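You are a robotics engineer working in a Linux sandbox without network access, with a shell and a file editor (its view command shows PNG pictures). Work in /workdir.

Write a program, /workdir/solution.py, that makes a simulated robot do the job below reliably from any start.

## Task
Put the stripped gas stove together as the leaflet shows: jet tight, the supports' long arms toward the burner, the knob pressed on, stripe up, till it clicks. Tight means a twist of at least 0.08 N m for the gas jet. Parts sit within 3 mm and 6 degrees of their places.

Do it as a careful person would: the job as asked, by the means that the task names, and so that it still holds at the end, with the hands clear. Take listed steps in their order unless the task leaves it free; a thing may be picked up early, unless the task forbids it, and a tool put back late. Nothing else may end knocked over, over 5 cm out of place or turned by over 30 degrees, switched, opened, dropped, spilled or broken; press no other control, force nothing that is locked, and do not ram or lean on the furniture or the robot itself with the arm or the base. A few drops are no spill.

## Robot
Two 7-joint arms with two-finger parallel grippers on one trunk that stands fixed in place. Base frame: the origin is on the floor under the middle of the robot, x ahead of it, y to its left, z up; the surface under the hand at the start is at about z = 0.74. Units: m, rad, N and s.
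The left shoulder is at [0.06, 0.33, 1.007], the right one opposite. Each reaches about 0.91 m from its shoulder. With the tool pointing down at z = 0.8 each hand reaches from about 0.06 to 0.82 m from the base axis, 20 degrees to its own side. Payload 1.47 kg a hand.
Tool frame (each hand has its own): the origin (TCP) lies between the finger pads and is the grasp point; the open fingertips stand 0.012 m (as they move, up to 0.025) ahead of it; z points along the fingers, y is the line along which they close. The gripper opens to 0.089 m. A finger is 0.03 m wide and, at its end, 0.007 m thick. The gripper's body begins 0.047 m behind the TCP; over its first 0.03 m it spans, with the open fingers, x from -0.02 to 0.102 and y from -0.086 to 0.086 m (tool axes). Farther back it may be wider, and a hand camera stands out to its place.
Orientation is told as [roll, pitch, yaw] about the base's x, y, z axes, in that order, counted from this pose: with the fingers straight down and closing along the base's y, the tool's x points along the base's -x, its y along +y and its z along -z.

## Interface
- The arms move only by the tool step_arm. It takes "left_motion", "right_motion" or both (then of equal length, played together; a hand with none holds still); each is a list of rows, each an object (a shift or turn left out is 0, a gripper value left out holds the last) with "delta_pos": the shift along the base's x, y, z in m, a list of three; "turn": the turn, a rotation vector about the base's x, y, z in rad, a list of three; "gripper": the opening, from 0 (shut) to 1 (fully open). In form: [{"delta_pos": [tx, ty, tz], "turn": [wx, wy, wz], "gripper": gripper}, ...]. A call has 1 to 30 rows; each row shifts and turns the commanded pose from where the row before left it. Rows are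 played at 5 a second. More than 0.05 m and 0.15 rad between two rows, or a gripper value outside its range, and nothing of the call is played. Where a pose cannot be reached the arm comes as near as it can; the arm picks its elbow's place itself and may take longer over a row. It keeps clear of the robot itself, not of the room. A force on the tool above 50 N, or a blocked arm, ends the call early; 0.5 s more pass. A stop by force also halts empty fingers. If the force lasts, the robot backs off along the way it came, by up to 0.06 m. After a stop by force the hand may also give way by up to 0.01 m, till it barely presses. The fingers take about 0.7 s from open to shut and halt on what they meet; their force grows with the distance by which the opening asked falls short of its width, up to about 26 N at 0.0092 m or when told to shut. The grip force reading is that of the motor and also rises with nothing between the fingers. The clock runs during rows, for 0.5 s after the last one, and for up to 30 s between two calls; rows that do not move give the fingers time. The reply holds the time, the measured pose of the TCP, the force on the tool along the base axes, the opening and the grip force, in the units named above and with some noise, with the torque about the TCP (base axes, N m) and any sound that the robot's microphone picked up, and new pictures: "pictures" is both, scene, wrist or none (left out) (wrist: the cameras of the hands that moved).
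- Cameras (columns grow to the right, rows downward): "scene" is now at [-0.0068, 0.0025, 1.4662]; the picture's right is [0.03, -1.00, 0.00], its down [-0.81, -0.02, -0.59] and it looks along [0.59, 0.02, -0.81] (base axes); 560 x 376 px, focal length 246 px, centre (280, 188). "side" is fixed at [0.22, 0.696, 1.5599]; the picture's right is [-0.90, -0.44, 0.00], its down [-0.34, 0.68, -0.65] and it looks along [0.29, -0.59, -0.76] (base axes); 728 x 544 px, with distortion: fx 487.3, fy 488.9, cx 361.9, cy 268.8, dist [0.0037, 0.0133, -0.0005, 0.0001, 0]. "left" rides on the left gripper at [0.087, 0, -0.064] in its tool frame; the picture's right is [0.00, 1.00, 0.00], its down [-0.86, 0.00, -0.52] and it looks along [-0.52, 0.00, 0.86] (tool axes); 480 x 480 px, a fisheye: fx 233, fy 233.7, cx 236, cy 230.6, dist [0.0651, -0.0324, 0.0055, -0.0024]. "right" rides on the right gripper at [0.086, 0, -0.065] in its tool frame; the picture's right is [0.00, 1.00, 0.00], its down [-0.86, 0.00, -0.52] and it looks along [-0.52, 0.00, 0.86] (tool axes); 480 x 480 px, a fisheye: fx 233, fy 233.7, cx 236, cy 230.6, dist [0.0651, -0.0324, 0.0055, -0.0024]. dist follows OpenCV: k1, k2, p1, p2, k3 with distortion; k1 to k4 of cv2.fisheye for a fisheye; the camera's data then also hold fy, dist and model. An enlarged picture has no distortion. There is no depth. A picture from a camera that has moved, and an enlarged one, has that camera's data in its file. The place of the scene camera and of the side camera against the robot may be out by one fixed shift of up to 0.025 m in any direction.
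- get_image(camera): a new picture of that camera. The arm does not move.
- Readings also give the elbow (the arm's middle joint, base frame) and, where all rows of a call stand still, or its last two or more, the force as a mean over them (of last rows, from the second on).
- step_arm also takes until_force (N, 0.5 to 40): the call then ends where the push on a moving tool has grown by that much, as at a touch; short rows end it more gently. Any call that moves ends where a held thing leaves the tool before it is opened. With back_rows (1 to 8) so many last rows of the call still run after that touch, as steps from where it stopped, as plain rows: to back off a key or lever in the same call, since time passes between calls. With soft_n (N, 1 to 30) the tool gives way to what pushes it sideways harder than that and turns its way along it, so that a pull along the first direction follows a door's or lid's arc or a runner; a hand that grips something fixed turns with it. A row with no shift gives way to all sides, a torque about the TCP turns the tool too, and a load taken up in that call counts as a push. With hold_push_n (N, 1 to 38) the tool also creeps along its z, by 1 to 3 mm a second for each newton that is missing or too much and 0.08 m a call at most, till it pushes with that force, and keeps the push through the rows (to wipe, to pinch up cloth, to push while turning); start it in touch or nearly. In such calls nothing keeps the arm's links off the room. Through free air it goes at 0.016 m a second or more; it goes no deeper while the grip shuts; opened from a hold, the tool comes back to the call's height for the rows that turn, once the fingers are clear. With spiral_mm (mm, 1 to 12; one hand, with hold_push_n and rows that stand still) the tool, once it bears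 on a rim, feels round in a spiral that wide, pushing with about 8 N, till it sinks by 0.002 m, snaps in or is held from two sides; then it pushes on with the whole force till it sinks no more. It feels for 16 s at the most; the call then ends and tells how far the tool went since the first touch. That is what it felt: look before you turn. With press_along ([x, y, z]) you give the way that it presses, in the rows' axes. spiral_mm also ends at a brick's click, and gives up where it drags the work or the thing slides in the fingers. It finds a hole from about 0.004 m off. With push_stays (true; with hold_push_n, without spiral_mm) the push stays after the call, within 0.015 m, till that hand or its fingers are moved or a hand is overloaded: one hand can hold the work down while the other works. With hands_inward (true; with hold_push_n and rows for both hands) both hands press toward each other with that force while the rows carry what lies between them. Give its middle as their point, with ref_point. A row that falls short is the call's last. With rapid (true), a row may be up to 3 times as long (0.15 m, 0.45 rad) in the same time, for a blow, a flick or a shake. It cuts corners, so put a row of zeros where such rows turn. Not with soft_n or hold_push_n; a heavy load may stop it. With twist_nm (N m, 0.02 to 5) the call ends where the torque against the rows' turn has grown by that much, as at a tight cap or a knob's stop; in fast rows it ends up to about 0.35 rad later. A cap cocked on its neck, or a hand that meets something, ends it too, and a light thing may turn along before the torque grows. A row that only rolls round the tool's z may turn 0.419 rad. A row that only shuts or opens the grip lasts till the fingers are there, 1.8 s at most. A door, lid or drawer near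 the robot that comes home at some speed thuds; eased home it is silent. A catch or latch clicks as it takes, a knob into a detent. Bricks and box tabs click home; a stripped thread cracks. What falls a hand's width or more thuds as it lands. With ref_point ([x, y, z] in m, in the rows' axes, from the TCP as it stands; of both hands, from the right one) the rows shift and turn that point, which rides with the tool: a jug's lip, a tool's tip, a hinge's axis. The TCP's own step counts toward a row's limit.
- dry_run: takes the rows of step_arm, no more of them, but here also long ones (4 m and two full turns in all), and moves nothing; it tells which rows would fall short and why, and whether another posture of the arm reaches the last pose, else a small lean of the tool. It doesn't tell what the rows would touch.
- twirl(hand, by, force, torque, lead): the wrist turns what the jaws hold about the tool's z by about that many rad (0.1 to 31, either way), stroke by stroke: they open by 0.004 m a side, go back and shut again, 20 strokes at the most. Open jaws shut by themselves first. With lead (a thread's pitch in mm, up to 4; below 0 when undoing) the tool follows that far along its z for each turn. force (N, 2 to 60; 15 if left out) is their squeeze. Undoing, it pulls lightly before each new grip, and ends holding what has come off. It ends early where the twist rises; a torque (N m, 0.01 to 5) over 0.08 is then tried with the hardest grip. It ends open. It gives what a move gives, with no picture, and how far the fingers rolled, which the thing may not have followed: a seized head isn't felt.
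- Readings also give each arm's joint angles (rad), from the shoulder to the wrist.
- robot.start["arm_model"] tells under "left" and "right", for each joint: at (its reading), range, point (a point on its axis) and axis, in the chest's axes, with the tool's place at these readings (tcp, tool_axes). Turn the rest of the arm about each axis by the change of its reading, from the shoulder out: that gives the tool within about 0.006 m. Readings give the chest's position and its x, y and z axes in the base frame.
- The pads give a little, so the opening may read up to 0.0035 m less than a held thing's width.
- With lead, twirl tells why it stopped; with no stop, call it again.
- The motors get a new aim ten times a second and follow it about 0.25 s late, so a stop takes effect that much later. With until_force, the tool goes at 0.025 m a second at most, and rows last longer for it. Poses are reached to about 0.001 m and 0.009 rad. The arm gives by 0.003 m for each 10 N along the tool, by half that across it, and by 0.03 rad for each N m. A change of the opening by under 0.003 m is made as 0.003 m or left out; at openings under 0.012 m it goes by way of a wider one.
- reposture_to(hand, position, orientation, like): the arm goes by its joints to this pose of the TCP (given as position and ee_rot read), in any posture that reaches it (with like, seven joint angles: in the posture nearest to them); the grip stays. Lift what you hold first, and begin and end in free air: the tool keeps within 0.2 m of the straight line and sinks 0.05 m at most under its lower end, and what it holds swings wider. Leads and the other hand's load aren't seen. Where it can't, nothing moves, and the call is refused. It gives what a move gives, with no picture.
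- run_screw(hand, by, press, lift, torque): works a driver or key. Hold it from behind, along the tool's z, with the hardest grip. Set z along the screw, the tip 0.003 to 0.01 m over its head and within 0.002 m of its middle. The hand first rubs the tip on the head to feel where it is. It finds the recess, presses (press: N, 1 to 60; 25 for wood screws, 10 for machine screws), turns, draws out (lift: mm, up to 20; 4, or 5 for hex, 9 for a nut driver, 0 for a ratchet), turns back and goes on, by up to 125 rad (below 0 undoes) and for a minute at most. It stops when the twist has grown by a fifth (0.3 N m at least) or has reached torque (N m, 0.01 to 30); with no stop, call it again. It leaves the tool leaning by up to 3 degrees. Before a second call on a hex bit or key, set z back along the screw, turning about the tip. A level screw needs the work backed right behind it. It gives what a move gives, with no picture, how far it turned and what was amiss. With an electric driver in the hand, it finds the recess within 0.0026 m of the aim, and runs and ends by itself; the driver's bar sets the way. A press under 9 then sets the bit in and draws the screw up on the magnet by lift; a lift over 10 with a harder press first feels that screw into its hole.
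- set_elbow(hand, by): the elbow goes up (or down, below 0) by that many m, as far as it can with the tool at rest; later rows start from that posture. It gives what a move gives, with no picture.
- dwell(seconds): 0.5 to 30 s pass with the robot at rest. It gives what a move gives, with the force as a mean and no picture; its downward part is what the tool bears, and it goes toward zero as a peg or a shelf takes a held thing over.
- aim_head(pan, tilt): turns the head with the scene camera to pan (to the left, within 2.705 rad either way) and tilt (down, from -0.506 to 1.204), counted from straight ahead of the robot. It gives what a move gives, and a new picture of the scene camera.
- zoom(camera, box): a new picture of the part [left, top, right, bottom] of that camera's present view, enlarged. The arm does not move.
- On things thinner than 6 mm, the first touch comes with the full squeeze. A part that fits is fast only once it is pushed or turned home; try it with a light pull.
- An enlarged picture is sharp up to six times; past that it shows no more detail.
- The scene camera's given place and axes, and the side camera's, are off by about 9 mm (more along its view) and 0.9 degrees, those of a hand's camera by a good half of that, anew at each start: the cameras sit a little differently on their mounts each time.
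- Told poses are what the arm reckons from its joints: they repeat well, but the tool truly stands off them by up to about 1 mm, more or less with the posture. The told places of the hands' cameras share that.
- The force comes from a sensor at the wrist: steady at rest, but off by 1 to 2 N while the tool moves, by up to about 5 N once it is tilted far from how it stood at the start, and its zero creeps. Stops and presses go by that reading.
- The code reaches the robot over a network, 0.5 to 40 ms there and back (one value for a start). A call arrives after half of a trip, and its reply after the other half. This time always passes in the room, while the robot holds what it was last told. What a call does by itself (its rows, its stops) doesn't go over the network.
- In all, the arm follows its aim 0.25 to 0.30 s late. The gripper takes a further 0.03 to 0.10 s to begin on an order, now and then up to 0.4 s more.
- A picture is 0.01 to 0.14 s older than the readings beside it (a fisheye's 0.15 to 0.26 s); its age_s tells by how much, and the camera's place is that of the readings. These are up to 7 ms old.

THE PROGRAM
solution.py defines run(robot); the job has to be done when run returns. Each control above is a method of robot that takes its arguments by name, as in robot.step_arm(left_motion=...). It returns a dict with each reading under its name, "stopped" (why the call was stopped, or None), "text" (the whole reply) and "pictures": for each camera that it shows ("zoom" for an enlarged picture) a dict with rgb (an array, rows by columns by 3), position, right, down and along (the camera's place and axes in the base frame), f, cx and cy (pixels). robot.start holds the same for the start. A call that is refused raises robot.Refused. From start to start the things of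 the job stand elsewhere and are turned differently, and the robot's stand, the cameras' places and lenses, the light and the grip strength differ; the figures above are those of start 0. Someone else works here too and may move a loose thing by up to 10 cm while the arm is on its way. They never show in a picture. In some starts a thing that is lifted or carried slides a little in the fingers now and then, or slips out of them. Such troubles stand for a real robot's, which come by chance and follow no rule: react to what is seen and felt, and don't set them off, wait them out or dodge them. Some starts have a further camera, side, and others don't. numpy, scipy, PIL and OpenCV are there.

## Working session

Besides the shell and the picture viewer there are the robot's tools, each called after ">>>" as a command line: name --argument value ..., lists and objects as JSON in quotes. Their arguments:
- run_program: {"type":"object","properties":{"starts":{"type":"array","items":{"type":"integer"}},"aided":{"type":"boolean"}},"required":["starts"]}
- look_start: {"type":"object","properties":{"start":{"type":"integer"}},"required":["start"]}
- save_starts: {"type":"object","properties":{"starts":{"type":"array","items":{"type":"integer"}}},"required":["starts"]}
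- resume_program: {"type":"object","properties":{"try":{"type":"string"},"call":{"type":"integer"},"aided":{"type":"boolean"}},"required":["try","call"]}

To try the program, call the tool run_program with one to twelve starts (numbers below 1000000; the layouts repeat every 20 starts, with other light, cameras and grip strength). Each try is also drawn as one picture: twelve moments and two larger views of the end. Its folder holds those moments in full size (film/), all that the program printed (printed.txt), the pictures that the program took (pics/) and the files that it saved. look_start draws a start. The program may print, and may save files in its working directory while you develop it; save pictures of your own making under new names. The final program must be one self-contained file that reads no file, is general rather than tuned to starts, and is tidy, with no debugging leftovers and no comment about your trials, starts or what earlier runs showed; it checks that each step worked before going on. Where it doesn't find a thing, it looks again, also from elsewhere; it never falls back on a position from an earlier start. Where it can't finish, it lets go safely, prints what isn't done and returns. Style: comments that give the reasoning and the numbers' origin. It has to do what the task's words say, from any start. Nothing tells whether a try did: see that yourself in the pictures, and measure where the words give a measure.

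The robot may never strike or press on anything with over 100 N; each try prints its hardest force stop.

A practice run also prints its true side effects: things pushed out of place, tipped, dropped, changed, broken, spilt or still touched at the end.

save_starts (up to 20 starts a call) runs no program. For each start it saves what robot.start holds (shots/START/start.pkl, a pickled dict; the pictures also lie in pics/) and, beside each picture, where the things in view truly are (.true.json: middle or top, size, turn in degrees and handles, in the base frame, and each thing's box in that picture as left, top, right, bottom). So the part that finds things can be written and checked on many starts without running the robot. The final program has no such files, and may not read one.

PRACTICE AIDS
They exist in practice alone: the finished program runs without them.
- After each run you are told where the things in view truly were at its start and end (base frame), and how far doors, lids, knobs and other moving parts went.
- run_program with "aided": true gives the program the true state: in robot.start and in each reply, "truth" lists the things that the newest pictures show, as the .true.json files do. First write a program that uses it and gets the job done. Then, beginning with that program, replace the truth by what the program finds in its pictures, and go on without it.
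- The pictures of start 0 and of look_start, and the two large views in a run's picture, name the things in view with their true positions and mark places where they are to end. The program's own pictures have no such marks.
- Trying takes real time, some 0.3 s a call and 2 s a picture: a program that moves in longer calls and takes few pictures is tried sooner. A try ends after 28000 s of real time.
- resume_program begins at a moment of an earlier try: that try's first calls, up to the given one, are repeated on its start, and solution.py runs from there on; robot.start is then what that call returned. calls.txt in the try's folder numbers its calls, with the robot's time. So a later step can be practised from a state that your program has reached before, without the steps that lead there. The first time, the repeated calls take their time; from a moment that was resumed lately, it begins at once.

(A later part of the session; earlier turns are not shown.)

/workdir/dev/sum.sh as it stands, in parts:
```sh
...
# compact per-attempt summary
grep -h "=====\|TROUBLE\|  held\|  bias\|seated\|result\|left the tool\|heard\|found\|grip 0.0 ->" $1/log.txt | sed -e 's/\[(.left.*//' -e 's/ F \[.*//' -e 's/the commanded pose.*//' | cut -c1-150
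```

```bash
cd /workdir; sed -n '/^\[426 539\] =====/,/^\[476 638\] =====/p' runs/029_start5005/log.txt | grep -v "     now\|reposture" | cut -c1-220 | head -40; sed -n '/^\[498 687\] =====/,/^\[547/p' runs/029_start5005/log.txt | grep -v "     now\|reposture" | cut -c1-220 | head -30
```

```text
[426 539] ===== support
[426 539]   relay ('left', 25.6, np.float64(12.0), '(0.0 23.1 -4.0 | 69.3 69.3 -69.3)', 'meet', '(537.1 -99.1 802.1 | 68.9 -19.3 -15.0)', 3.8, np.float64(4.1))
[426 539]   vantage drip pan [-40. -40.  50.]
[430 578] travel left [ 300.   499.5 1080.4] q [-0.94 -0.97  0.02  2.6   0.46  1.22 -1.02] err 0.6
[434 588] travel right [505.2 231.4 931.8] q [ 0.9   0.64  0.02  1.35 -0.07  0.8   0.17] err 0.2
[436 588]  fit 061_PAN 0.89 (487.0 212.4 793.5 | -0.0 -0.0 -90.1) d [-0.25 -0.11 -0.2 ] T [0.487, 0.212, 0.807] y-90.0 t0 z0.793
[437 589]   grip 33.6 -> 34.0 F [0.4 0.4 0.3]
[441 599] travel right [ 300.  -449.9 1080.3] q [-0.74 -1.13 -0.    2.67  0.36  1.22 -0.8 ] err 0.3
[445 608] travel left [705.9  80.9 834.5] q [ 0.36  0.95  0.02  0.99 -0.02  1.2  -0.86] err 0.5
[446 608]  fit 062_SUPPORT 0.99 (703.6 85.8 740.2 | 19.7 -116.3 -118.0) d [-0.43  1.16 -2.17] T [0.701, 0.112, 0.742] y-161.0 t90 z0.74
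[448 612]   press False (6, 0.004) short [0.28 0.39 1.64] F [-0.8  1.   3.3] M [-0.11  0.1  -0.04]
[450 614]   grip 0.0 -> 25.9 F [-1.4  0.   4.5]
[452 617] step_arm {'until_force': 15} | stopped in row 8 (left hand): the held thing left the tool; the commanded pose is now the measured one
[452 617] !!! TROUBLE Lost('the support slipped from the fingers') [('left', array([705.1,  81.9, 794.2]), 0.0), ('right', array([ 300. , -449.9, 1080.3]), 0.0119)]
[454 619]   grip 12.0 -> 11.9 F [0.8 0.4 0.2]
[462 627] travel left [ 387.2  211.8 1078.9] q [ 0.41 -0.84  0.04  2.58 -0.24  0.94  0.55] err 1.3
[464 627]  fit 063_PAN 0.93 (487.0 212.5 793.7 | -0.0 -0.0 -90.1) d [-0.03  0.14  0.21] T [0.487, 0.212, 0.807] y-90.0 t0 z0.793
[467 631] travel left [ 541.9  245.  1079.6] q [ 0.36 -0.34 -0.13  2.25 -0.24  0.72  0.36] err 0.7
[471 635] travel left [ 541.3  -15.4 1079.4] q [ 0.53  0.08  0.2   1.78 -0.46  0.92  0.95] err 0.6
[475 638] travel left [ 660.   115.1 1080.2] q [ 0.32  0.18  0.09  1.68 -0.29  0.81  0.55] err 0.4
[476 638]  examine 064_SUPPORT 1.33 (703.6 82.5 742.2 | 21.9 -120.6 -117.6) 54s [([0.428, 0.272, 0.823], 0), ([0.604, -0.166, 0.775], 0), ([0.701, 0.109, 0.742], 90), ([0.681, -0.189, 0.775], 0)]
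[476 638] found support (703.6 82.5 742.2 | 21.9 -120.6 -117.6) 0.0
[476 638] ===== support
[498 687] ===== support
[498 687]   relay ('left', 25.6, np.float64(11.5), '(0.0 22.9 -4.0 | 69.3 -69.3 69.3)', 'meet', '(510.7 -102.3 790.1 | 40.6 18.2 46.0)', 3.8, np.float64(4.1))
[498 687]   vantage drip pan [-40. -40.  50.]
[502 725] travel left [ 299.8  499.9 1080.3] q [-0.94 -0.98  0.02  2.6   0.46  1.22 -1.03] err 0.4
[506 734] travel right [505.7 230.8 931.6] q [ 0.9   0.64  0.01  1.36 -0.07  0.79  0.17] err 0.3
[508 734]  fit 067_PAN 0.94 (487.0 211.9 793.4 | -0.0 -0.0 -90.1) d [ 0.15 -0.21 -0.46] T [0.487, 0.212, 0.807] y-90.0 t0 z0.793
[509 736]   grip 33.6 -> 34.0 F [0.5 0.4 0.1]
[513 746] travel right [ 300.4 -450.5 1079.7] q [-0.74 -1.13 -0.    2.67  0.36  1.22 -0.8 ] err 0.7
[517 755] travel left [705.5  79.2 835.1] q [ 0.37  0.97 -0.01  0.96  0.02  1.22  2.24] err 0.6
[518 755]  fit 068_SUPPORT 0.76 (703.5 83.8 753.6 | 18.8 -129.9 -105.0) d [-0.08  0.43  3.2 ] T [0.701, 0.109, 0.742] y-162.0 t90 z0.74
[520 759]   press False (6, 0.004) short [ 0.31 -0.21 -0.82] F [ 0.5  0.2 -0.3] M [-0.05  0.09 -0.03]
[522 762]   grip 0.0 -> 0.0 F [ 0.7  0.3 -0.1]
[523 762] !!! TROUBLE Lost("the fingers didn't close on the support") [('left', array([704.2,  84.7, 776.6]), 0.0), ('right', array([ 300.4, -450.5, 1079.7]), 0.0119)]
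[525 764]   grip 12.0 -> 11.9 F [ 0.5  0.  -0.1]
[533 774] travel left [ 386.7  212.2 1080.5] q [ 0.39 -0.84  0.06  2.58 -0.22  0.94  0.53] err 0.7
[535 774]  fit 069_PAN 0.93 (487.1 212.9 793.7 | -0.0 -0.0 -90.1) d [-0.35 -0.22  0.26] T [0.487, 0.212, 0.807] y-90.0 t0 z0.793
[538 778] travel left [ 542.   242.3 1080.4] q [ 0.33 -0.33 -0.1   2.25 -0.22  0.72  0.35] err 1.0
[542 782] travel left [ 542.5  -18.7 1079.5] q [ 0.51  0.1   0.24  1.76 -0.46  0.94  0.95] err 0.6
[546 786] travel left [ 659.8  110.9 1080. ] q [ 0.29  0.19  0.12  1.67 -0.3   0.82  0.56] err 0.5
[547 786]  examine 070_SUPPORT 1.25 (703.3 82.7 741.2 | 18.8 -118.6 -117.5) 53s [([0.428, 0.272, 0.823], 0), ([0.604, -0.166, 0.775], 0), ([0.701, 0.109, 0.742], 90), ([0.681, -0.189, 0.775], 0)]
```

```bash
cd /workdir; sed -n '/^\[870 1504\] !!!/,/^\[1054 1824\] GIVE/p' runs/029_start5008/log.txt | grep -v "     now\|reposture\|PAN\|vantage" | cut -c1-200 | grep -v "1079\.\|1080\."; ls runs/029_start5008 | grep SUPPORT | tail -30
```

```text
[871 1505] dwell {} | stops so far: 1
[872 1506] dwell {} | stops so far: 1
[873 1507] step_arm {} | stops so far: 1
[873 1507]   grip 12.0 -> 12.0 F [ 0.5 -0.1  0.6]
[874 1508] step_arm {} | stops so far: 1
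[878 1513] step_arm {} | stops so far: 1
[880 1515] step_arm {} | stops so far: 1
[881 1516] dwell {} | stops so far: 1
[882 1519] step_arm {} | stops so far: 1
[884 1522] step_arm {} | stops so far: 1
[885 1523] dwell {} | stops so far: 1
[888 1525] step_arm {} | stops so far: 1
[889 1526] step_arm {} | stops so far: 1
[890 1527] dwell {} | stops so far: 1
[892 1529] step_arm {} | stops so far: 1
[894 1531] step_arm {} | stops so far: 1
[895 1532] dwell {} | stops so far: 1
[897 1534] step_arm {} | stops so far: 1
[898 1535] step_arm {} | stops so far: 1
[899 1536] dwell {} | stops so far: 1
[900 1536]  examine 093_SUPPORT 1.04 (444.6 76.2 798.5 | 21.5 118.7 118.3) 40s [([0.517, 0.007, 0.756], 90), ([0.567, -0.214, 0.775], 0), ([0.46, 0.101, 0.798], 90), ([0.645, -0.153, 0.764], 40)]
[900 1536] found support (444.6 76.2 798.5 | 21.5 118.7 118.3) 0.0
[900 1536] ===== support
[900 1536]   relay ('left', 77.7, np.float64(13.7), '(-7.0 15.0 46.0 | 69.3 69.3 -69.3)', 'meet', '(387.1 -93.8 802.3 | 73.6 -0.0 0.0)', 3.8, np.float64(0.0))
[901 1567] step_arm {} | stops so far: 1
[903 1570] step_arm {} | stops so far: 1
[904 1571] dwell {} | stops so far: 1
[905 1577] step_arm {} | stops so far: 1
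[907 1579] step_arm {} | stops so far: 1
[908 1580] dwell {} | stops so far: 1
[908 1580] travel right [462.5 135.5 932.6] q [ 0.85  0.53  0.02  1.42 -0.01  1.19  0.07] err 0.2
[911 1582] step_arm {} | stops so far: 1
[911 1582]   grip 85.7 -> 86.0 F [ 0.2  0.4 -0.3]
[912 1588] step_arm {} | stops so far: 1
[914 1590] step_arm {} | stops so far: 1
[915 1591] dwell {} | stops so far: 1
[916 1596] step_arm {} | stops so far: 1
[918 1598] step_arm {} | stops so far: 1
[919 1599] dwell {} | stops so far: 1
[919 1599] travel left [468.7 117.1 882.9] q [ 0.46  0.1   0.01  2.16  0.02  0.92 -1.42] err 0.6
[920 1599]  fit 095_SUPPORT 0.58 (444.7 75.7 800.5 | 21.8 120.0 117.4) d [ 0.16 -0.55  1.99] T [0.46, 0.101, 0.798] y162.0 t90 z0.796
[921 1600] step_arm {} | stops so far: 1
[922 1603] step_arm {'until_force': 6} | stops so far: 1
[922 1603]   press False (6, 0.004) short [ 0.23 -0.16 -0.25] F [0.4 0.2 0.2] M [-0.03  0.06  0.02]
[923 1604] dwell {} | stops so far: 1
[924 1606] step_arm {} | stops so far: 1 / stopped in row 1 (left hand): the held thing left the tool; the commanded pose is now the measured one
[924 1606]   grip 0.0 -> 12.0 F [ 8.6 -3.7  0.1]
[925 1607] dwell {} | stops so far: 1
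[926 1608] dwell {} | stops so far: 1
[927 1610] step_arm {} | stops so far: 1
[927 1610]   grip 24.0 -> 23.7 F [0.3 0.1 0. ]
[928 1611] step_arm {} | stops so far: 1
[929 1612] dwell {} | stops so far: 1
[933 1617] step_arm {} | stops so far: 1
[935 1619] step_arm {} | stops so far: 1
[936 1620] dwell {} | stops so far: 1
[939 1622] step_arm {} | stops so far: 1
[940 1622] step_arm {} | stops so far: 1
[941 1624] dwell {} | stops so far: 1
[943 1626] step_arm {} | stops so far: 1
[945 1628] step_arm {} | stops so far: 1
[946 1629] dwell {} | stops so far: 1
[948 1631] step_arm {} | stops so far: 1
[949 1632] step_arm {} | stops so far: 1
[950 1633] dwell {} | stops so far: 1
[951 1633]  examine 097_SUPPORT 1.03 (439.8 76.0 797.8 | 18.4 119.9 121.9) 42s [([0.514, 0.007, 0.756], 90), ([0.567, -0.214, 0.775], 0), ([0.454, 0.101, 0.798], 90), ([0.645, -0.153, 0.764], 40)]
[951 1633] found support (439.8 76.0 797.8 | 18.4 119.9 121.9) 0.0
[951 1633] ===== support
[951 1633]   relay ('right', 77.7, np.float64(14.4), '(-7.0 15.1 46.0 | 69.3 -69.3 69.3)', 'meet', '(369.8 147.6 833.8 | 6.4 20.7 144.4)', 3.8, np.float64(0.0))
[952 1664] step_arm {} | stops so far: 1
[954 1666] step_arm {} | stops so far: 1
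[955 1667] dwell {} | stops so far: 1
[955 1667] travel left [457.5 137.1 883. ] q [ 0.9   0.02 -0.45  2.27  0.01  0.85  1.22] err 0.8
[958 1669] step_arm {} | stops so far: 1
[958 1669]   grip 85.7 -> 86.0 F [0.1 0.2 0.6]
[959 1673] step_arm {} | stops so far: 1
[961 1676] step_arm {} | stops so far: 1
[962 1677] dwell {} | stops so far: 1
[963 1683] step_arm {} | stops so far: 1
[965 1685] step_arm {} | stops so far: 1
[966 1686] dwell {} | stops so far: 1
[966 1686] travel right [461.6 116.9 882.8] q [ 0.8   0.53  0.03  1.56  0.04  1.07 -0.51] err 0.6
[967 1686]  fit 099_SUPPORT 0.48 (439.6 74.9 796.5 | 19.1 119.4 122.4) d [-0.2   0.32  0.07] T [0.454, 0.101, 0.798] y166.0 t90 z0.796
[968 1688] step_arm {} | stops so far: 1
[969 1690] step_arm {'until_force': 6} | stops so far: 1
[969 1690]   press False (6, 0.004) short [ 0.22 -0.4   0.34] F [ 0.2 -0.4  0.7] M [ 0.03  0.   -0.01]
[970 1691] dwell {} | stops so far: 1
[971 1694] step_arm {} | stops so far: 1
[971 1694]   grip 0.0 -> 13.6 F [12.8 -5.7 15. ]
[972 1695] dwell {} | stops so far: 1
[973 1696] dwell {} | stops so far: 1
[974 1697] dwell {} | stops so far: 1
[975 1698] step_arm {} | stops so far: 1
[975 1698]   grip 25.6 -> 25.6 F [ 0.4 -0.3  0.2]
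[976 1700] step_arm {} | stops so far: 1
[980 1705] step_arm {} | stops so far: 1
[982 1707] step_arm {} | stops so far: 1
[983 1708] dwell {} | stops so far: 1
[984 1712] step_arm {} | stops so far: 1
[986 1714] step_arm {} | stops so far: 1
[987 1716] dwell {} | stops so far: 1
[990 1718] step_arm {} | stops so far: 1
[991 1718] step_arm {} | stops so far: 1
[992 1719] dwell {} | stops so far: 1
[994 1722] step_arm {} | stops so far: 1
[996 1724] step_arm {} | stops so far: 1
[997 1725] dwell {} | stops so far: 1
[999 1727] step_arm {} | stops so far: 1
[1001 1729] step_arm {} | stops so far: 1
[1002 1730] dwell {} | stops so far: 1
[1003 1730]  examine 101_SUPPORT 0.90 (433.8 77.0 797.5 | 19.7 118.5 120.7) 20s [([0.509, 0.007, 0.756], 90), ([0.567, -0.214, 0.775], 0), ([0.449, 0.102, 0.798], 90), ([0.645, -0.153, 0.764], 40)]
[1003 1730] found support (433.8 77.0 797.5 | 19.7 118.5 120.7) 0.0
[1003 1730] ===== support
[1003 1730]   relay ('left', 77.7, np.float64(28.8), '(-7.0 15.0 46.0 | 69.3 69.3 -69.3)', 'meet', '(403.9 7.0 846.8 | 33.7 -40.3 -20.2)', 3.8, np.float64(0.1))
[1004 1758] step_arm {} | stops so far: 1
[1006 1761] step_arm {} | stops so far: 1
[1007 1762] dwell {} | stops so far: 1
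[1008 1767] step_arm {} | stops so far: 1
[1010 1770] step_arm {} | stops so far: 1
[1011 1771] dwell {} | stops so far: 1
[1011 1771] travel right [452.3 138.4 931.9] q [ 0.86  0.51  0.02  1.45 -0.01  1.19  0.11] err 0.3
[1014 1772] step_arm {} | stops so far: 1
[1014 1772]   grip 85.7 -> 85.5 F [ 0.3  0.3 -0.3]
[1015 1778] step_arm {} | stops so far: 1
[1017 1780] step_arm {} | stops so far: 1
[1018 1781] dwell {} | stops so far: 1
[1019 1786] step_arm {} | stops so far: 1
[1021 1789] step_arm {} | stops so far: 1
[1022 1790] dwell {} | stops so far: 1
[1022 1790] travel left [456.8 117.2 883. ] q [ 0.48  0.08  0.01  2.2  -0.    0.92 -1.36] err 0.3
[1023 1790]  fit 103_SUPPORT 0.65 (434.9 77.4 800.9 | 20.0 124.8 116.2) d [ 0.26  0.27 -1.35] T [0.449, 0.102, 0.798] y164.0 t90 z0.796
[1024 1791] step_arm {} | stops so far: 1
[1025 1794] step_arm {'until_force': 6} | stops so far: 1
[1025 1794]   press False (6, 0.004) short [-1.02  0.51  0.48] F [0.3 0.2 0.1] M [-0.04  0.03  0.03]
[1026 1795] dwell {} | stops so far: 1
[1027 1798] step_arm {} | stops so far: 1 / stopped in row 1 (left hand): the held thing left the tool; the commanded pose is now the measured one
[1027 1798]   grip 0.0 -> 12.0 F [ 4.6 -1.  -1.2]
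[1028 1799] dwell {} | stops so far: 1
[1029 1800] dwell {} | stops so far: 1
[1030 1801] step_arm {} | stops so far: 1
[1030 1801]   grip 23.6 -> 23.7 F [ 0.4  0.2 -0.2]
[1031 1802] step_arm {} | stops so far: 1
[1032 1803] dwell {} | stops so far: 1
[1036 1808] step_arm {} | stops so far: 1
[1038 1810] step_arm {} | stops so far: 1
[1039 1811] dwell {} | stops so far: 1
[1042 1813] step_arm {} | stops so far: 1
[1043 1814] step_arm {} | stops so far: 1
[1044 1815] dwell {} | stops so far: 1
[1046 1817] step_arm {} | stops so far: 1
[1048 1819] step_arm {} | stops so far: 1
[1049 1820] dwell {} | stops so far: 1
[1051 1822] step_arm {} | stops so far: 1
[1052 1823] step_arm {} | stops so far: 1
[1053 1824] dwell {} | stops so far: 1
[1054 1824]  examine 105_SUPPORT 0.97 (429.8 77.0 797.6 | 18.8 119.2 121.1) 26s [([0.503, 0.007, 0.756], 90), ([0.567, -0.214, 0.775], 0), ([0.444, 0.102, 0.798], 90), ([0.645, -0.153, 0.764], 40)]
[1054 1824] found support (429.8 77.0 797.6 | 18.8 119.2 121.1) 0.0
[1054 1824] GIVE UP support
o_086_SUPPORT_1.jpg
o_090_SUPPORT_0.jpg
o_090_SUPPORT_1.jpg
o_091_SUPPORT_0.jpg
o_095_SUPPORT_0.jpg
o_099_SUPPORT_0.jpg
o_103_SUPPORT_0.jpg
o_107_SUPPORT_0.jpg
o_107_SUPPORT_1.jpg
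o_108_SUPPORT_0.jpg
x_054_SUPPORT.pkl
x_059_SUPPORT.pkl
x_060_SUPPORT.pkl
x_062_SUPPORT.pkl
x_063_SUPPORT.pkl
x_067_SUPPORT.pkl
x_072_SUPPORT.pkl
x_073_SUPPORT.pkl
x_078_SUPPORT.pkl
x_083_SUPPORT.pkl
x_088_SUPPORT.pkl
x_093_SUPPORT.pkl
x_097_SUPPORT.pkl
x_101_SUPPORT.pkl
x_105_SUPPORT.pkl
x_110_SUPPORT.pkl
x_111_SUPPORT.pkl
x_112_SUPPORT.pkl
x_113_SUPPORT.pkl
x_114_SUPPORT.pkl
```

```bash
cd /workdir; for s in 5009 5016 1018; do echo "#### $s"; grep -E "=====|TROUBLE|DROP|found|relay|GIVE|result|seated|END pan sup" runs/029_start$s/log.txt | sed -e 's/\[(.left.*//' -e 's/np.float64//g' | cut -c1-170 | awk -v s=$s '/===== support/||s==1018{f=1} f' ; done
```

```text
#### 5009
[329 424] ===== support
[356 468] DROP support (630.1 -156.8 845.3 | 0.0 0.0 -99.5)
[358 470] !!! TROUBLE Lost('the support slipped from the fingers') 
[393 512] found support (629.8 -156.2 762.3 | -52.8 45.6 -100.4) 0.0
[393 512] ===== support
[393 512]   relay ('right', 25.6, (9.2), '(-0.0 -25.5 8.8 | -90.7 90.7 52.4)', 'meet', '(542.5 -121.1 793.1 | -19.5 -36.9 25.0)', 3.8, (0.0))
[452 638] !!! TROUBLE Lost('the support slipped from the fingers') 
[477 661] found support (594.4 -17.9 753.0 | -67.9 -75.8 68.3) 0.0
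[477 661] ===== support
[477 661]   relay None
[477 661] !!! TROUBLE Lost('no hand can bring the support from there to its place') 
[504 722] found support (595.1 -17.1 751.8 | -66.6 -70.3 72.6) 0.0
[504 722] ===== support
[504 722]   relay ('right', 48.6, (11.9), '(0.0 -21.5 24.3 | 0.0 127.3 127.3)', 'meet', '(527.1 -127.7 783.8 | -16.4 -0.0 -0.0)', 77.7, (9.5))
[534 804] !!! TROUBLE Lost('the support slipped from the fingers') 
[570 852] found support (506.3 -117.6 743.1 | -87.9 -8.7 14.0) 0.0
[570 852] GIVE UP support
[570 852] ===== support
[593 910] DROP support (569.6 88.5 845.6 | -0.1 -0.0 -127.2)
[595 912] !!! TROUBLE Lost('the support slipped from the fingers') 
[704 1150] found support (506.4 -117.7 744.4 | -95.9 -19.3 4.4) 0.0
[704 1150] ===== support
[704 1150]   relay None
[704 1150] !!! TROUBLE Lost('no hand can bring the support from there to its place') 
[737 1221] found support (506.0 -114.5 735.5 | -65.6 -13.5 7.6) 0.0
[737 1221] ===== support
[737 1221]   relay None
[737 1221] !!! TROUBLE Lost('no hand can bring the support from there to its place') 
[770 1292] found support (505.9 -117.7 744.4 | -82.8 1.7 24.0) 0.0
[770 1292] ===== support
[770 1292]   relay ('right', 48.6, (12.6), '(-5.0 -18.8 24.3 | -89.4 11.8 -11.8)', 'meet', '(518.3 -136.4 787.1 | -37.2 25.2 19.7)', 77.7, (11.1))
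[832 1417]   seated support (0.6 -0.2 0.6 | -0.2 0.0 0.1)
[842 1424]   result support (-0.6 -0.6 0.4 | -0.0 0.0 -0.3)
[842 1424] ===== support
[869 1464] DROP support (616.7 38.0 845.0 | -0.0 0.2 -121.4)
[871 1466] !!! TROUBLE Lost('the support slipped from the fingers') 
[962 1661] found support (658.6 287.1 831.3 | 48.6 36.1 -130.3) 0.0
[962 1661] ===== support
[1061 1824] !!! TROUBLE Lost("the support doesn't go in") 
[1094 1861] found support (344.5 115.5 760.9 | 95.1 -103.7 56.4) 0.0
[1094 1861] ===== support
[1094 1861]   relay ('right', 3.8, (5.5), '(4.9 -0.0 -10.7 | -90.0 0.0 155.9)', 'meet', '(380.0 122.8 852.5 | -46.7 -46.7 -80.9)', 3.8, (0.0))
[1113 1915] !!! TROUBLE Lost('the support has moved') 
[1175 2042] found support (185.5 84.1 803.0 | -123.2 125.6 24.7) 0.0
[1175 2042] ===== support
[1175 2042]   relay ('right', 3.8, (1.0), '(-0.0 0.0 -6.6 | 0.0 -0.0 180.0)', 'meet', '(373.9 122.7 856.5 | -29.6 110.4 110.4)', 3.8, (0.0))
[1195 2095] !!! TROUBLE Lost('the support has moved') 
[1468 2775] found support (347.9 -230.5 809.6 | -94.9 -98.7 -51.7) 0.0
[1468 2775] GIVE UP support
[1468 2775] ===== support
[1490 2832] DROP support (757.7 -173.2 845.1 | -0.3 0.2 -95.9)
[1492 2835] !!! TROUBLE Lost('the support slipped from the fingers') 
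[1526 2879] found support (800.0 -54.4 791.7 | -143.8 -103.8 -5.5) 0.0
[1526 2879] ===== support
[1526 2879]   relay ('right', 25.6, (4.4), '(0.0 4.0 -9.1 | -23.5 23.5 87.8)', 'meet', '(527.1 -146.4 852.9 | -75.0 -0.0 -0.0)', 3.8, (0.0))
[1557 2957] !!! TROUBLE Lost('the support slipped from the fingers') 
[1591 3000] found support (802.1 42.4 742.8 | -41.1 102.0 -100.0) 0.0
[1600 3037] END pan support[0.37, 0.139, 0.769] y45.0 t64 z[0.722, 0.816]
[1600 3037] END pan support[0.6, 0.056, 0.77] y112.0 t65 z[0.736, 0.804]
[1600 3037] END pan support[0.669, 0.058, 0.756] y-175.0 t90 z[0.754, 0.758]
[1600 3037] END pan support[0.826, 0.028, 0.742] y-136.0 t90 z[0.74, 0.744]
#### 5016
[279 342] ===== support
[301 378] DROP support (482.5 219.5 887.4 | -5.5 -2.8 156.3)
[303 379] !!! TROUBLE Lost('the support slipped from the fingers') 
[329 402] found support (490.6 223.3 801.8 | -36.7 -74.6 76.7) 0.0
[329 402] ===== support
[329 402]   relay None
[329 402] !!! TROUBLE Lost('no hand can bring the support from there to its place') 
[352 448] found support (490.7 223.0 801.8 | -36.5 -74.4 76.5) 0.0
[352 448] ===== support
[352 448]   relay None
[352 448] !!! TROUBLE Lost('no hand can bring the support from there to its place') 
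[375 494] found support (490.9 223.0 801.4 | -36.9 -74.7 76.6) 0.0
[375 494] ===== support
[375 494]   relay None
[375 494] !!! TROUBLE Lost('no hand can bring the support from there to its place') 
[398 542] found support (491.0 222.8 803.2 | -38.3 -75.5 76.0) 0.0
[398 542] GIVE UP support
[398 542] ===== support
[425 611] DROP support (473.2 147.4 845.3 | -0.1 0.1 -134.8)
[427 613] !!! TROUBLE Lost('the support slipped from the fingers') 
[458 647] found support (473.9 146.7 797.2 | 1.0 0.2 -134.6) 0.0
[458 647] ===== support
[487 724]   seated support (0.5 0.1 1.4 | 0.2 -0.2 0.2)
[497 732]   result support (0.1 -0.1 0.2 | -0.0 0.0 0.0)
[497 732] ===== support
[525 773] DROP support (472.8 146.2 831.1 | -0.1 -0.2 -135.0)
[527 775] !!! TROUBLE Lost('the support slipped from the fingers') 
[558 809] found support (472.7 146.0 795.6 | -0.3 0.3 -135.3) 0.0
[558 809] ===== support
[584 864]   seated support (-0.0 0.4 0.0 | -0.1 -0.1 -0.1)
[594 872]   result support (-0.9 0.3 0.6 | 0.0 0.0 0.0)
[594 872] ===== support
[621 912] DROP support (676.6 -69.4 848.6 | -0.1 -0.1 -74.9)
[623 914] !!! TROUBLE Lost('the support slipped from the fingers') 
[657 958] found support (645.6 -82.2 742.8 | 30.7 -109.5 -107.4) 0.0
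[657 958] ===== support
[657 958]   relay ('right', 25.6, (9.3), '(0.0 22.2 -4.0 | 69.3 69.3 -69.3)', 'meet', '(533.8 -133.9 839.8 | 55.0 -46.0 -143.6)', 3.8, (0.0))
[720 1092]   seated support (0.6 -0.0 7.0 | -0.1 0.1 0.3)
[730 1100]   result support (0.3 -0.2 0.2 | 0.0 -0.0 0.4)
[739 1109] END pan support[0.468, 0.208, 0.806] y104.0 t75 z[0.785, 0.827]
[739 1109] END pan support[0.597, 0.271, 0.823] y45.0 t0 z[0.796, 0.851]
[739 1109] END pan support[0.479, 0.152, 0.823] y-135.0 t0 z[0.796, 0.851]
[739 1109] END pan support[0.598, 0.152, 0.823] y-44.0 t0 z[0.796, 0.851]
#### 1018
[78 74] ===== jet
[108 114] DROP jet (445.5 149.7 800.7 | 0.2 0.0 38.4)
[110 116] !!! TROUBLE Lost('the jet slipped from the fingers') 
[137 140] found jet (445.9 150.2 789.7 | 172.8 -46.2 0.1) 0.9180327868852459
[137 140] ===== jet
[137 140]   relay None
[152 187] !!! TROUBLE Lost('no hand can bring the jet from there to its place') 
[184 220] found jet (410.6 147.5 774.0 | -150.6 -4.7 -88.5) 0.9180327868852459
[184 220] ===== jet
[184 220]   relay None
[184 220] !!! TROUBLE Lost('no hand can bring the jet from there to its place') 
[208 249] found jet (410.6 147.6 772.2 | -149.2 -1.2 -96.4) 0.9180327868852459
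[208 249] ===== jet
[208 249]   relay None
[208 249] !!! TROUBLE Lost('no hand can bring the jet from there to its place') 
[232 278] found jet (425.2 149.1 769.9 | 4.2 -90.0 3.3) 0.9180327868852459
[232 278] GIVE UP jet
[232 278] ===== igniter
[262 329]   seated igniter (0.2 -0.1 0.7 | -0.1 -0.0 -30.3)
[272 337]   result igniter (0.2 -0.1 0.2 | -0.0 -0.0 -30.0)
[272 337] ===== drip pan
[303 383]   seated drip pan (0.1 0.5 0.4 | 0.1 -0.1 0.2)
[315 391]   result drip pan (-0.2 0.6 0.3 | 0.0 -0.0 0.2)
[315 391] ===== cup
[343 436] DROP cup (666.1 -11.8 876.6 | -1.2 0.4 37.3)
[345 439] !!! TROUBLE Lost('the cup slipped from the fingers') 
[434 600] found cup (766.3 86.6 817.4 | -9.2 -115.6 2.2) 0.875
[434 600] ===== cup
[434 600]   relay None
[434 600] !!! TROUBLE Lost('no hand can bring the cup from there to its place') 
[458 640] found cup (720.4 75.7 782.7 | -136.1 5.7 114.0) 0.875
[458 640] ===== cup
[458 640]   relay None
[458 640] !!! TROUBLE Lost('no hand can bring the cup from there to its place') 
[480 677] found cup (720.3 75.8 780.0 | -141.5 4.5 109.2) 0.875
[480 677] ===== cup
[480 677]   relay None
[480 677] !!! TROUBLE Lost('no hand can bring the cup from there to its place') 
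[502 714] found cup (722.3 71.2 774.1 | -141.8 4.3 109.2) 0.875
[502 714] GIVE UP cup
[511 736] END pan support[0.487, -0.245, 0.775] y-62.0 t0 z[0.748, 0.803]
[511 736] END pan support[0.522, -0.226, 0.775] y-62.0 t0 z[0.748, 0.803]
[511 736] END pan support[0.557, -0.207, 0.775] y-62.0 t0 z[0.748, 0.803]
[511 736] END pan support[0.592, -0.188, 0.775] y-62.0 t0 z[0.748, 0.803]
```

```bash
cd /workdir; grep "examine" runs/029_start5009/log.txt | cut -c1-250 | sed -n 1,22p; cat dev/t22.py
```

```text
[288 356]  examine 042_CAP 1.10 (476.1 -194.7 739.3 | -0.2 -0.5 19.7) 17s [([0.476, -0.195, 0.748], 0)]
[393 512]  examine 051_SUPPORT 1.14 (629.8 -156.2 762.3 | -52.8 45.6 -100.4) 28s [([0.655, -0.152, 0.775], 60), ([0.673, -0.169, 0.776], 6), ([0.711, -0.174, 0.775], 0), ([0.751, -0.179, 0.775], 0)]
[477 661]  examine 056_SUPPORT 1.02 (594.4 -17.9 753.0 | -67.9 -75.8 68.3) 37s [([0.568, -0.026, 0.752], 90), ([0.675, -0.168, 0.776], 5), ([0.713, -0.174, 0.775], 0), ([0.753, -0.18, 0.775], 0)]
[504 722]  examine 058_SUPPORT 1.21 (595.1 -17.1 751.8 | -66.6 -70.3 72.6) 62s [([0.568, -0.026, 0.752], 90), ([0.675, -0.168, 0.776], 5), ([0.713, -0.174, 0.775], 0), ([0.753, -0.18, 0.775], 0)]
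[570 852]  examine 062_SUPPORT 1.30 (506.3 -117.6 743.1 | -87.9 -8.7 14.0) 54s [([0.493, -0.093, 0.745], 87), ([0.675, -0.168, 0.776], 5), ([0.713, -0.174, 0.775], 0), ([0.753, -0.18, 0.775], 0)]
[625 944]  examine 067_SUPPORT 0.11 (488.3 113.4 852.5 | 7.0 -177.5 5.3) 37s [([0.493, -0.093, 0.745], 87), ([0.603, 0.057, 0.77], 64), ([0.716, -0.175, 0.775], 0), ([0.758, -0.181, 0.776], 5)]
[642 992]  examine 068_SUPPORT 0.31 (531.5 25.3 802.1 | -8.0 -86.7 8.0) 49s [([0.493, -0.093, 0.745], 87), ([0.603, 0.057, 0.77], 64), ([0.716, -0.175, 0.775], 0), ([0.758, -0.181, 0.776], 5)]
[660 1039]  examine 069_SUPPORT 0.15 (495.8 113.9 816.6 | -151.1 2.2 -93.2) 21s [([0.493, -0.093, 0.745], 87), ([0.603, 0.057, 0.77], 64), ([0.716, -0.175, 0.775], 0), ([0.758, -0.181, 0.776], 5)]
[673 1072]  examine 070_SUPPORT 0.12 (658.6 14.9 803.2 | -171.1 -0.2 0.5) 26s [([0.493, -0.093, 0.745], 87), ([0.603, 0.057, 0.77], 64), ([0.716, -0.175, 0.775], 0), ([0.758, -0.181, 0.776], 5)]
[686 1105]  examine 071_SUPPORT 0.36 (666.4 129.4 773.0 | -13.2 7.4 134.9) 34s [([0.493, -0.093, 0.745], 87), ([0.603, 0.057, 0.77], 64), ([0.716, -0.175, 0.775], 0), ([0.758, -0.181, 0.776], 5)]
[704 1150]  examine 072_SUPPORT 0.77 (506.4 -117.7 744.4 | -95.9 -19.3 4.4) 31s [([0.493, -0.093, 0.745], 87), ([0.603, 0.057, 0.77], 64), ([0.716, -0.175, 0.775], 0), ([0.758, -0.181, 0.776], 5)]
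[737 1221]  examine 074_SUPPORT 0.64 (506.0 -114.5 735.5 | -65.6 -13.5 7.6) 28s [([0.493, -0.093, 0.745], 87), ([0.603, 0.057, 0.77], 64), ([0.716, -0.175, 0.775], 0), ([0.758, -0.181, 0.776], 5)]
[770 1292]  examine 076_SUPPORT 0.79 (505.9 -117.7 744.4 | -82.8 1.7 24.0) 31s [([0.493, -0.093, 0.745], 87), ([0.603, 0.057, 0.77], 64), ([0.716, -0.175, 0.775], 0), ([0.758, -0.181, 0.776], 5)]
[901 1498]  examine 086_SUPPORT 0.14 (573.6 81.2 871.7 | -170.6 1.8 -28.6) 39s [([0.646, 0.27, 0.823], 0), ([0.6, 0.057, 0.77], 65), ([0.669, 0.058, 0.756], 90), ([0.758, -0.181, 0.776], 5)]
[918 1545]  examine 087_SUPPORT 0.15 (682.8 -32.0 760.8 | 9.1 -80.6 -3.2) 21s [([0.646, 0.27, 0.823], 0), ([0.6, 0.057, 0.77], 65), ([0.669, 0.058, 0.756], 90), ([0.758, -0.181, 0.776], 5)]
[936 1590]  examine 088_SUPPORT 0.17 (602.5 87.8 811.6 | 6.5 -28.9 -1.8) 40s [([0.646, 0.27, 0.823], 0), ([0.6, 0.057, 0.77], 65), ([0.669, 0.058, 0.756], 90), ([0.758, -0.181, 0.776], 5)]
[949 1627]  examine 089_SUPPORT 0.34 (843.0 145.6 744.8 | 69.6 -92.4 107.0) 20s [([0.646, 0.27, 0.823], 0), ([0.6, 0.057, 0.77], 65), ([0.669, 0.058, 0.756], 90), ([0.758, -0.181, 0.776], 5)]
[962 1661]  examine 090_SUPPORT 0.57 (658.6 287.1 831.3 | 48.6 36.1 -130.3) 21s [([0.646, 0.27, 0.823], 0), ([0.6, 0.057, 0.77], 65), ([0.669, 0.058, 0.756], 90), ([0.758, -0.181, 0.776], 5)]
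[1094 1861]  examine 094_SUPPORT 0.64 (344.5 115.5 760.9 | 95.1 -103.7 56.4) 24s [([0.37, 0.139, 0.769], 64), ([0.6, 0.056, 0.77], 65), ([0.669, 0.058, 0.756], 90), ([0.758, -0.181, 0.776], 5)]
[1141 1949]  examine 098_SUPPORT 0.30 (353.3 78.5 735.7 | -27.4 -47.9 -89.5) 23s [([0.37, 0.139, 0.769], 64), ([0.6, 0.056, 0.77], 65), ([0.669, 0.058, 0.756], 90), ([0.758, -0.181, 0.776], 5)]
[1158 1997]  examine 099_SUPPORT 0.14 (347.7 122.7 761.2 | 100.4 -110.6 55.9) 22s [([0.37, 0.139, 0.769], 64), ([0.6, 0.056, 0.77], 65), ([0.669, 0.058, 0.756], 90), ([0.758, -0.181, 0.776], 5)]
[1175 2042]  examine 100_SUPPORT 0.58 (185.5 84.1 803.0 | -123.2 125.6 24.7) 23s [([0.37, 0.139, 0.769], 64), ([0.6, 0.056, 0.77], 65), ([0.669, 0.058, 0.756], 90), ([0.758, -0.181, 0.776], 5)]
"offline: recognise on saved examinations"
import sys
exec(open('/workdir/dev/off.py').read())
for f in('c_arm','d_bench'): exec(open('/workdir/src/%s.py'%f).read())
def mkblocks(L):
    bl=[]
    for bp,h,co in L:
        b=Block((0,1),(0,1),(0,1)); b.pose,b.half,b.corner=bp,h,co; bl.append(b)
    return bl
def fix(bl):
    return bl
    out=[]
    for b in bl:
        h=np.round(b.half*1e3,1).tolist()
        if h==[167.5,131,12]: b.half=b.half-[0,0,0.002]; b.pose=moved(b.pose,-Z*0.002)
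        if h==[35,78,4]: out+=[x.at(moved(b.pose,-Z*0.004)) for x in RACK.blocks]
        elif h!=[22,70,11]: out.append(b)
    return out
def one(f):
    d=loadfit(f)
    for v in d['views']: v.cover=fix(v.cover)
    pass; k=globals()[d['kind']]; t=Thing('t',k); t.pose=d['pose']; t0=time.time()
    DEBUG.clear(); sc,p=recognise(t,d['views'],fix(mkblocks(d['spread'])),d['a'][0] if d.get('a') else []); s=''
    if p is not None and d['truth']:
        m=apply(p,k.shape.middle); u=min(d['truth'],key=lambda u:np.linalg.norm(u['centre']-m)); ax=-p[:3,1] if k is KNOB else p[:3,2]
        s='err %s tilt %.0f/%s'%(((m-u['centre'])*1e3).round(),math.degrees(angle_between(ax,Z)),u['tilt'])
    alt=' '.join('%.2f/%.2f@%.0f'%(*e[:2],apart(k,e[2],p)*1e3) for e in sorted([e for e in sum(DEBUG,[]) if p is not None and (e[2] is p or apart(k,e[2],p)>0.004)],key=lambda e:-e[0])[:3])
    print(d['views'][0].name,'%.2f'%sc,s,'|',alt,'%.0fs'%(time.time()-t0),flush=True)
    pickle.dump((sc,p),open(f.replace('/x_','/r_'),'wb'))
    ims=[]
    for v in d['views'][:NV]:
        im=overlay(v,[(k.shape,p)] if p is not None else [],2)
        if p is not None and not os.environ.get('FULL'):
            c=v.project(apply(p,k.shape.middle))*2; r=1.25*k.shape.radius/v.pixel(p[:3,3])*2
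            im=cv2.getRectSubPix(im,(int(2*r),int(2*r)),tuple(map(float,c)))
        im=cv2.resize(im,(480,480)); cv2.putText(im,v.name,(4,24),0,0.9,(0,0,255),2); ims.append(im)
    return ims
NV=int(os.environ.get('NV',1))
if __name__=='__main__':
    fs=[f for a in sys.argv[1:] for f in sorted(glob.glob(a))]
    with multiprocessing.get_context('fork').Pool(2) as P: ims=sum(P.map(one,fs,1),[])
    sheet(ims,cols=int(os.environ.get('COLS',5)),sc=float(os.environ.get('SC',0.5)))
```

```bash
cd /workdir; export OMP_NUM_THREADS=1; cat dev/off.py | head -50; NV=3 COLS=3 FULL=1 SC=0.9 python3 dev/t22.py runs/029_start5009/x_067_SUPPORT.pkl runs/029_start5009/x_086_SUPPORT.pkl
```

```text
"offline: load saved pictures with the program's own classes"
import json,glob,pickle,os,time
for _f in ('a_geom','b_vision','b1_colour','b2_parts','b3_fallen'): exec(open('/workdir/src/%s.py'%_f).read())
np.set_printoptions(suppress=True,linewidth=200,precision=2)
def pic(path):
    d=json.load(open(path+'.json')); d['rgb']=cv2.imread(path+'.png')[...,::-1].copy(); d['name']=os.path.basename(path); return d
def pics(pat): return [pic(f[:-4]) for f in sorted(glob.glob(pat+'.png'))]
def toolof(d):
    h=d['hand']; r=d['read']; return frame(Rotation.from_euler('xyz',r[h+'_ee_rot']).as_matrix(),r[h+'_position'])@DOWN
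_m={}
def mount(d,h):
    f=d+'/mount_%s.npy'%h
    if not os.path.exists(f):
        P=pics(d+'/fin_%s_*'%h); np.save(f,find_mount(P[:12])[0])
    return np.load(f)
def load(d,pat):
    out=[]
    for p in pics(d+'/'+pat):
        T=toolof(p); v=View(p['rgb'],T@mount(d,p['hand']),p['f'],(p['cx'],p['cy']),[b.at(T) for b in finger_blocks(p['read'][p['hand']+'_opening'])]+[Block((-40,30),(-45,45),(-130,-47)).at(T)])
        v.name=p['name']; v.tool=T; out.append(v)
    return out
def truthof(d):
    T={}
    for t in pickle.load(open(d+'/start.pkl','rb'))['truth']: T.setdefault(t['name'],[]).append(t)
    return T
def overlay(v,items,sc=1):
    im=cv2.resize(v.rgb[...,::-1].copy(),None,fx=sc,fy=sc,interpolation=cv2.INTER_CUBIC)
    for shape,pose in items:
        e=placed(pose,shape.outline(pose,v.eye)); e=e[v.shows(e[:,:3])]
        for q in v.project(e[:,:3]): cv2.circle(im,tuple(int(round(((a+0.5)*sc-0.5)*16)) for a in q),16,(0,255,0),-1,cv2.LINE_AA,4)
    cv2.putText(im,getattr(v,'name',''),(4,14),0,0.5,(0,0,255),1); return im
def sheet(ims,out='/workdir/view/m.png',cols=4,sc=0.8):
    ims=[cv2.resize(i,(int(480*sc),int(480*sc)),interpolation=cv2.INTER_AREA) for i in ims]
    while len(ims)%cols: ims.append(ims[0]*0)
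    cv2.imwrite(out,np.vstack([np.hstack(ims[r:r+cols]) for r in range(0,len(ims),cols)]))
def fitdims(make,par,free,sets,reaches=(1.5,1,0.6,0.35,0.25),spread=(5e-3,5e-3,1e-5,1e-5,1e-5,0.1)):
    "sets: list of [pose, views]; make(par)->Shape; joint fit of dims (mm) and poses"
    from scipy.optimize import least_squares
    par=dict(par); sp=np.array(spread); dof=np.where(sp>1e-4)[0]
    for reach in reaches:
        sh=make(par); obs=[]
        for k,(pose,views) in enumerate(sets):
            for v in views:
                eye=apply(inverse(pose),v.eye); e=np.vstack([sh.edges]+[b.flanks(eye) for b in sh.flanks]); ok=v.shows(apply(pose,e[:,:3]))
                for b in sh.solids+sh.flanks: ok&=~b.hides(eye,e[:,:3],-0.3*MM)
                if ok.sum()<3: continue
                at,ac,f=v.nearest_edges(placed(pose,e[ok]),max(2,reach*MM/v.pixel(pose[:3,3])))
                obs.append((k,v,eye,np.where(ok)[0][f],at[f],ac[f],ok.sum()))
        def allp(s,eye): return np.vstack([s.edges]+[b.flanks(eye) for b in s.flanks])[:,:3]
        base=[allp(sh,o[2]) for o in obs]; D=[]
009_067_SUPPORT 0.11 err [-109.   55.   55.] tilt 176/64 | 0.11/0.39@0 0.06/0.34@156 0.05/0.42@178 24s
009_086_SUPPORT 0.14 err [-24.  28.  74.] tilt 160/65 | 0.14/0.36@0 0.10/0.34@161 0.08/0.34@150 27s
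```

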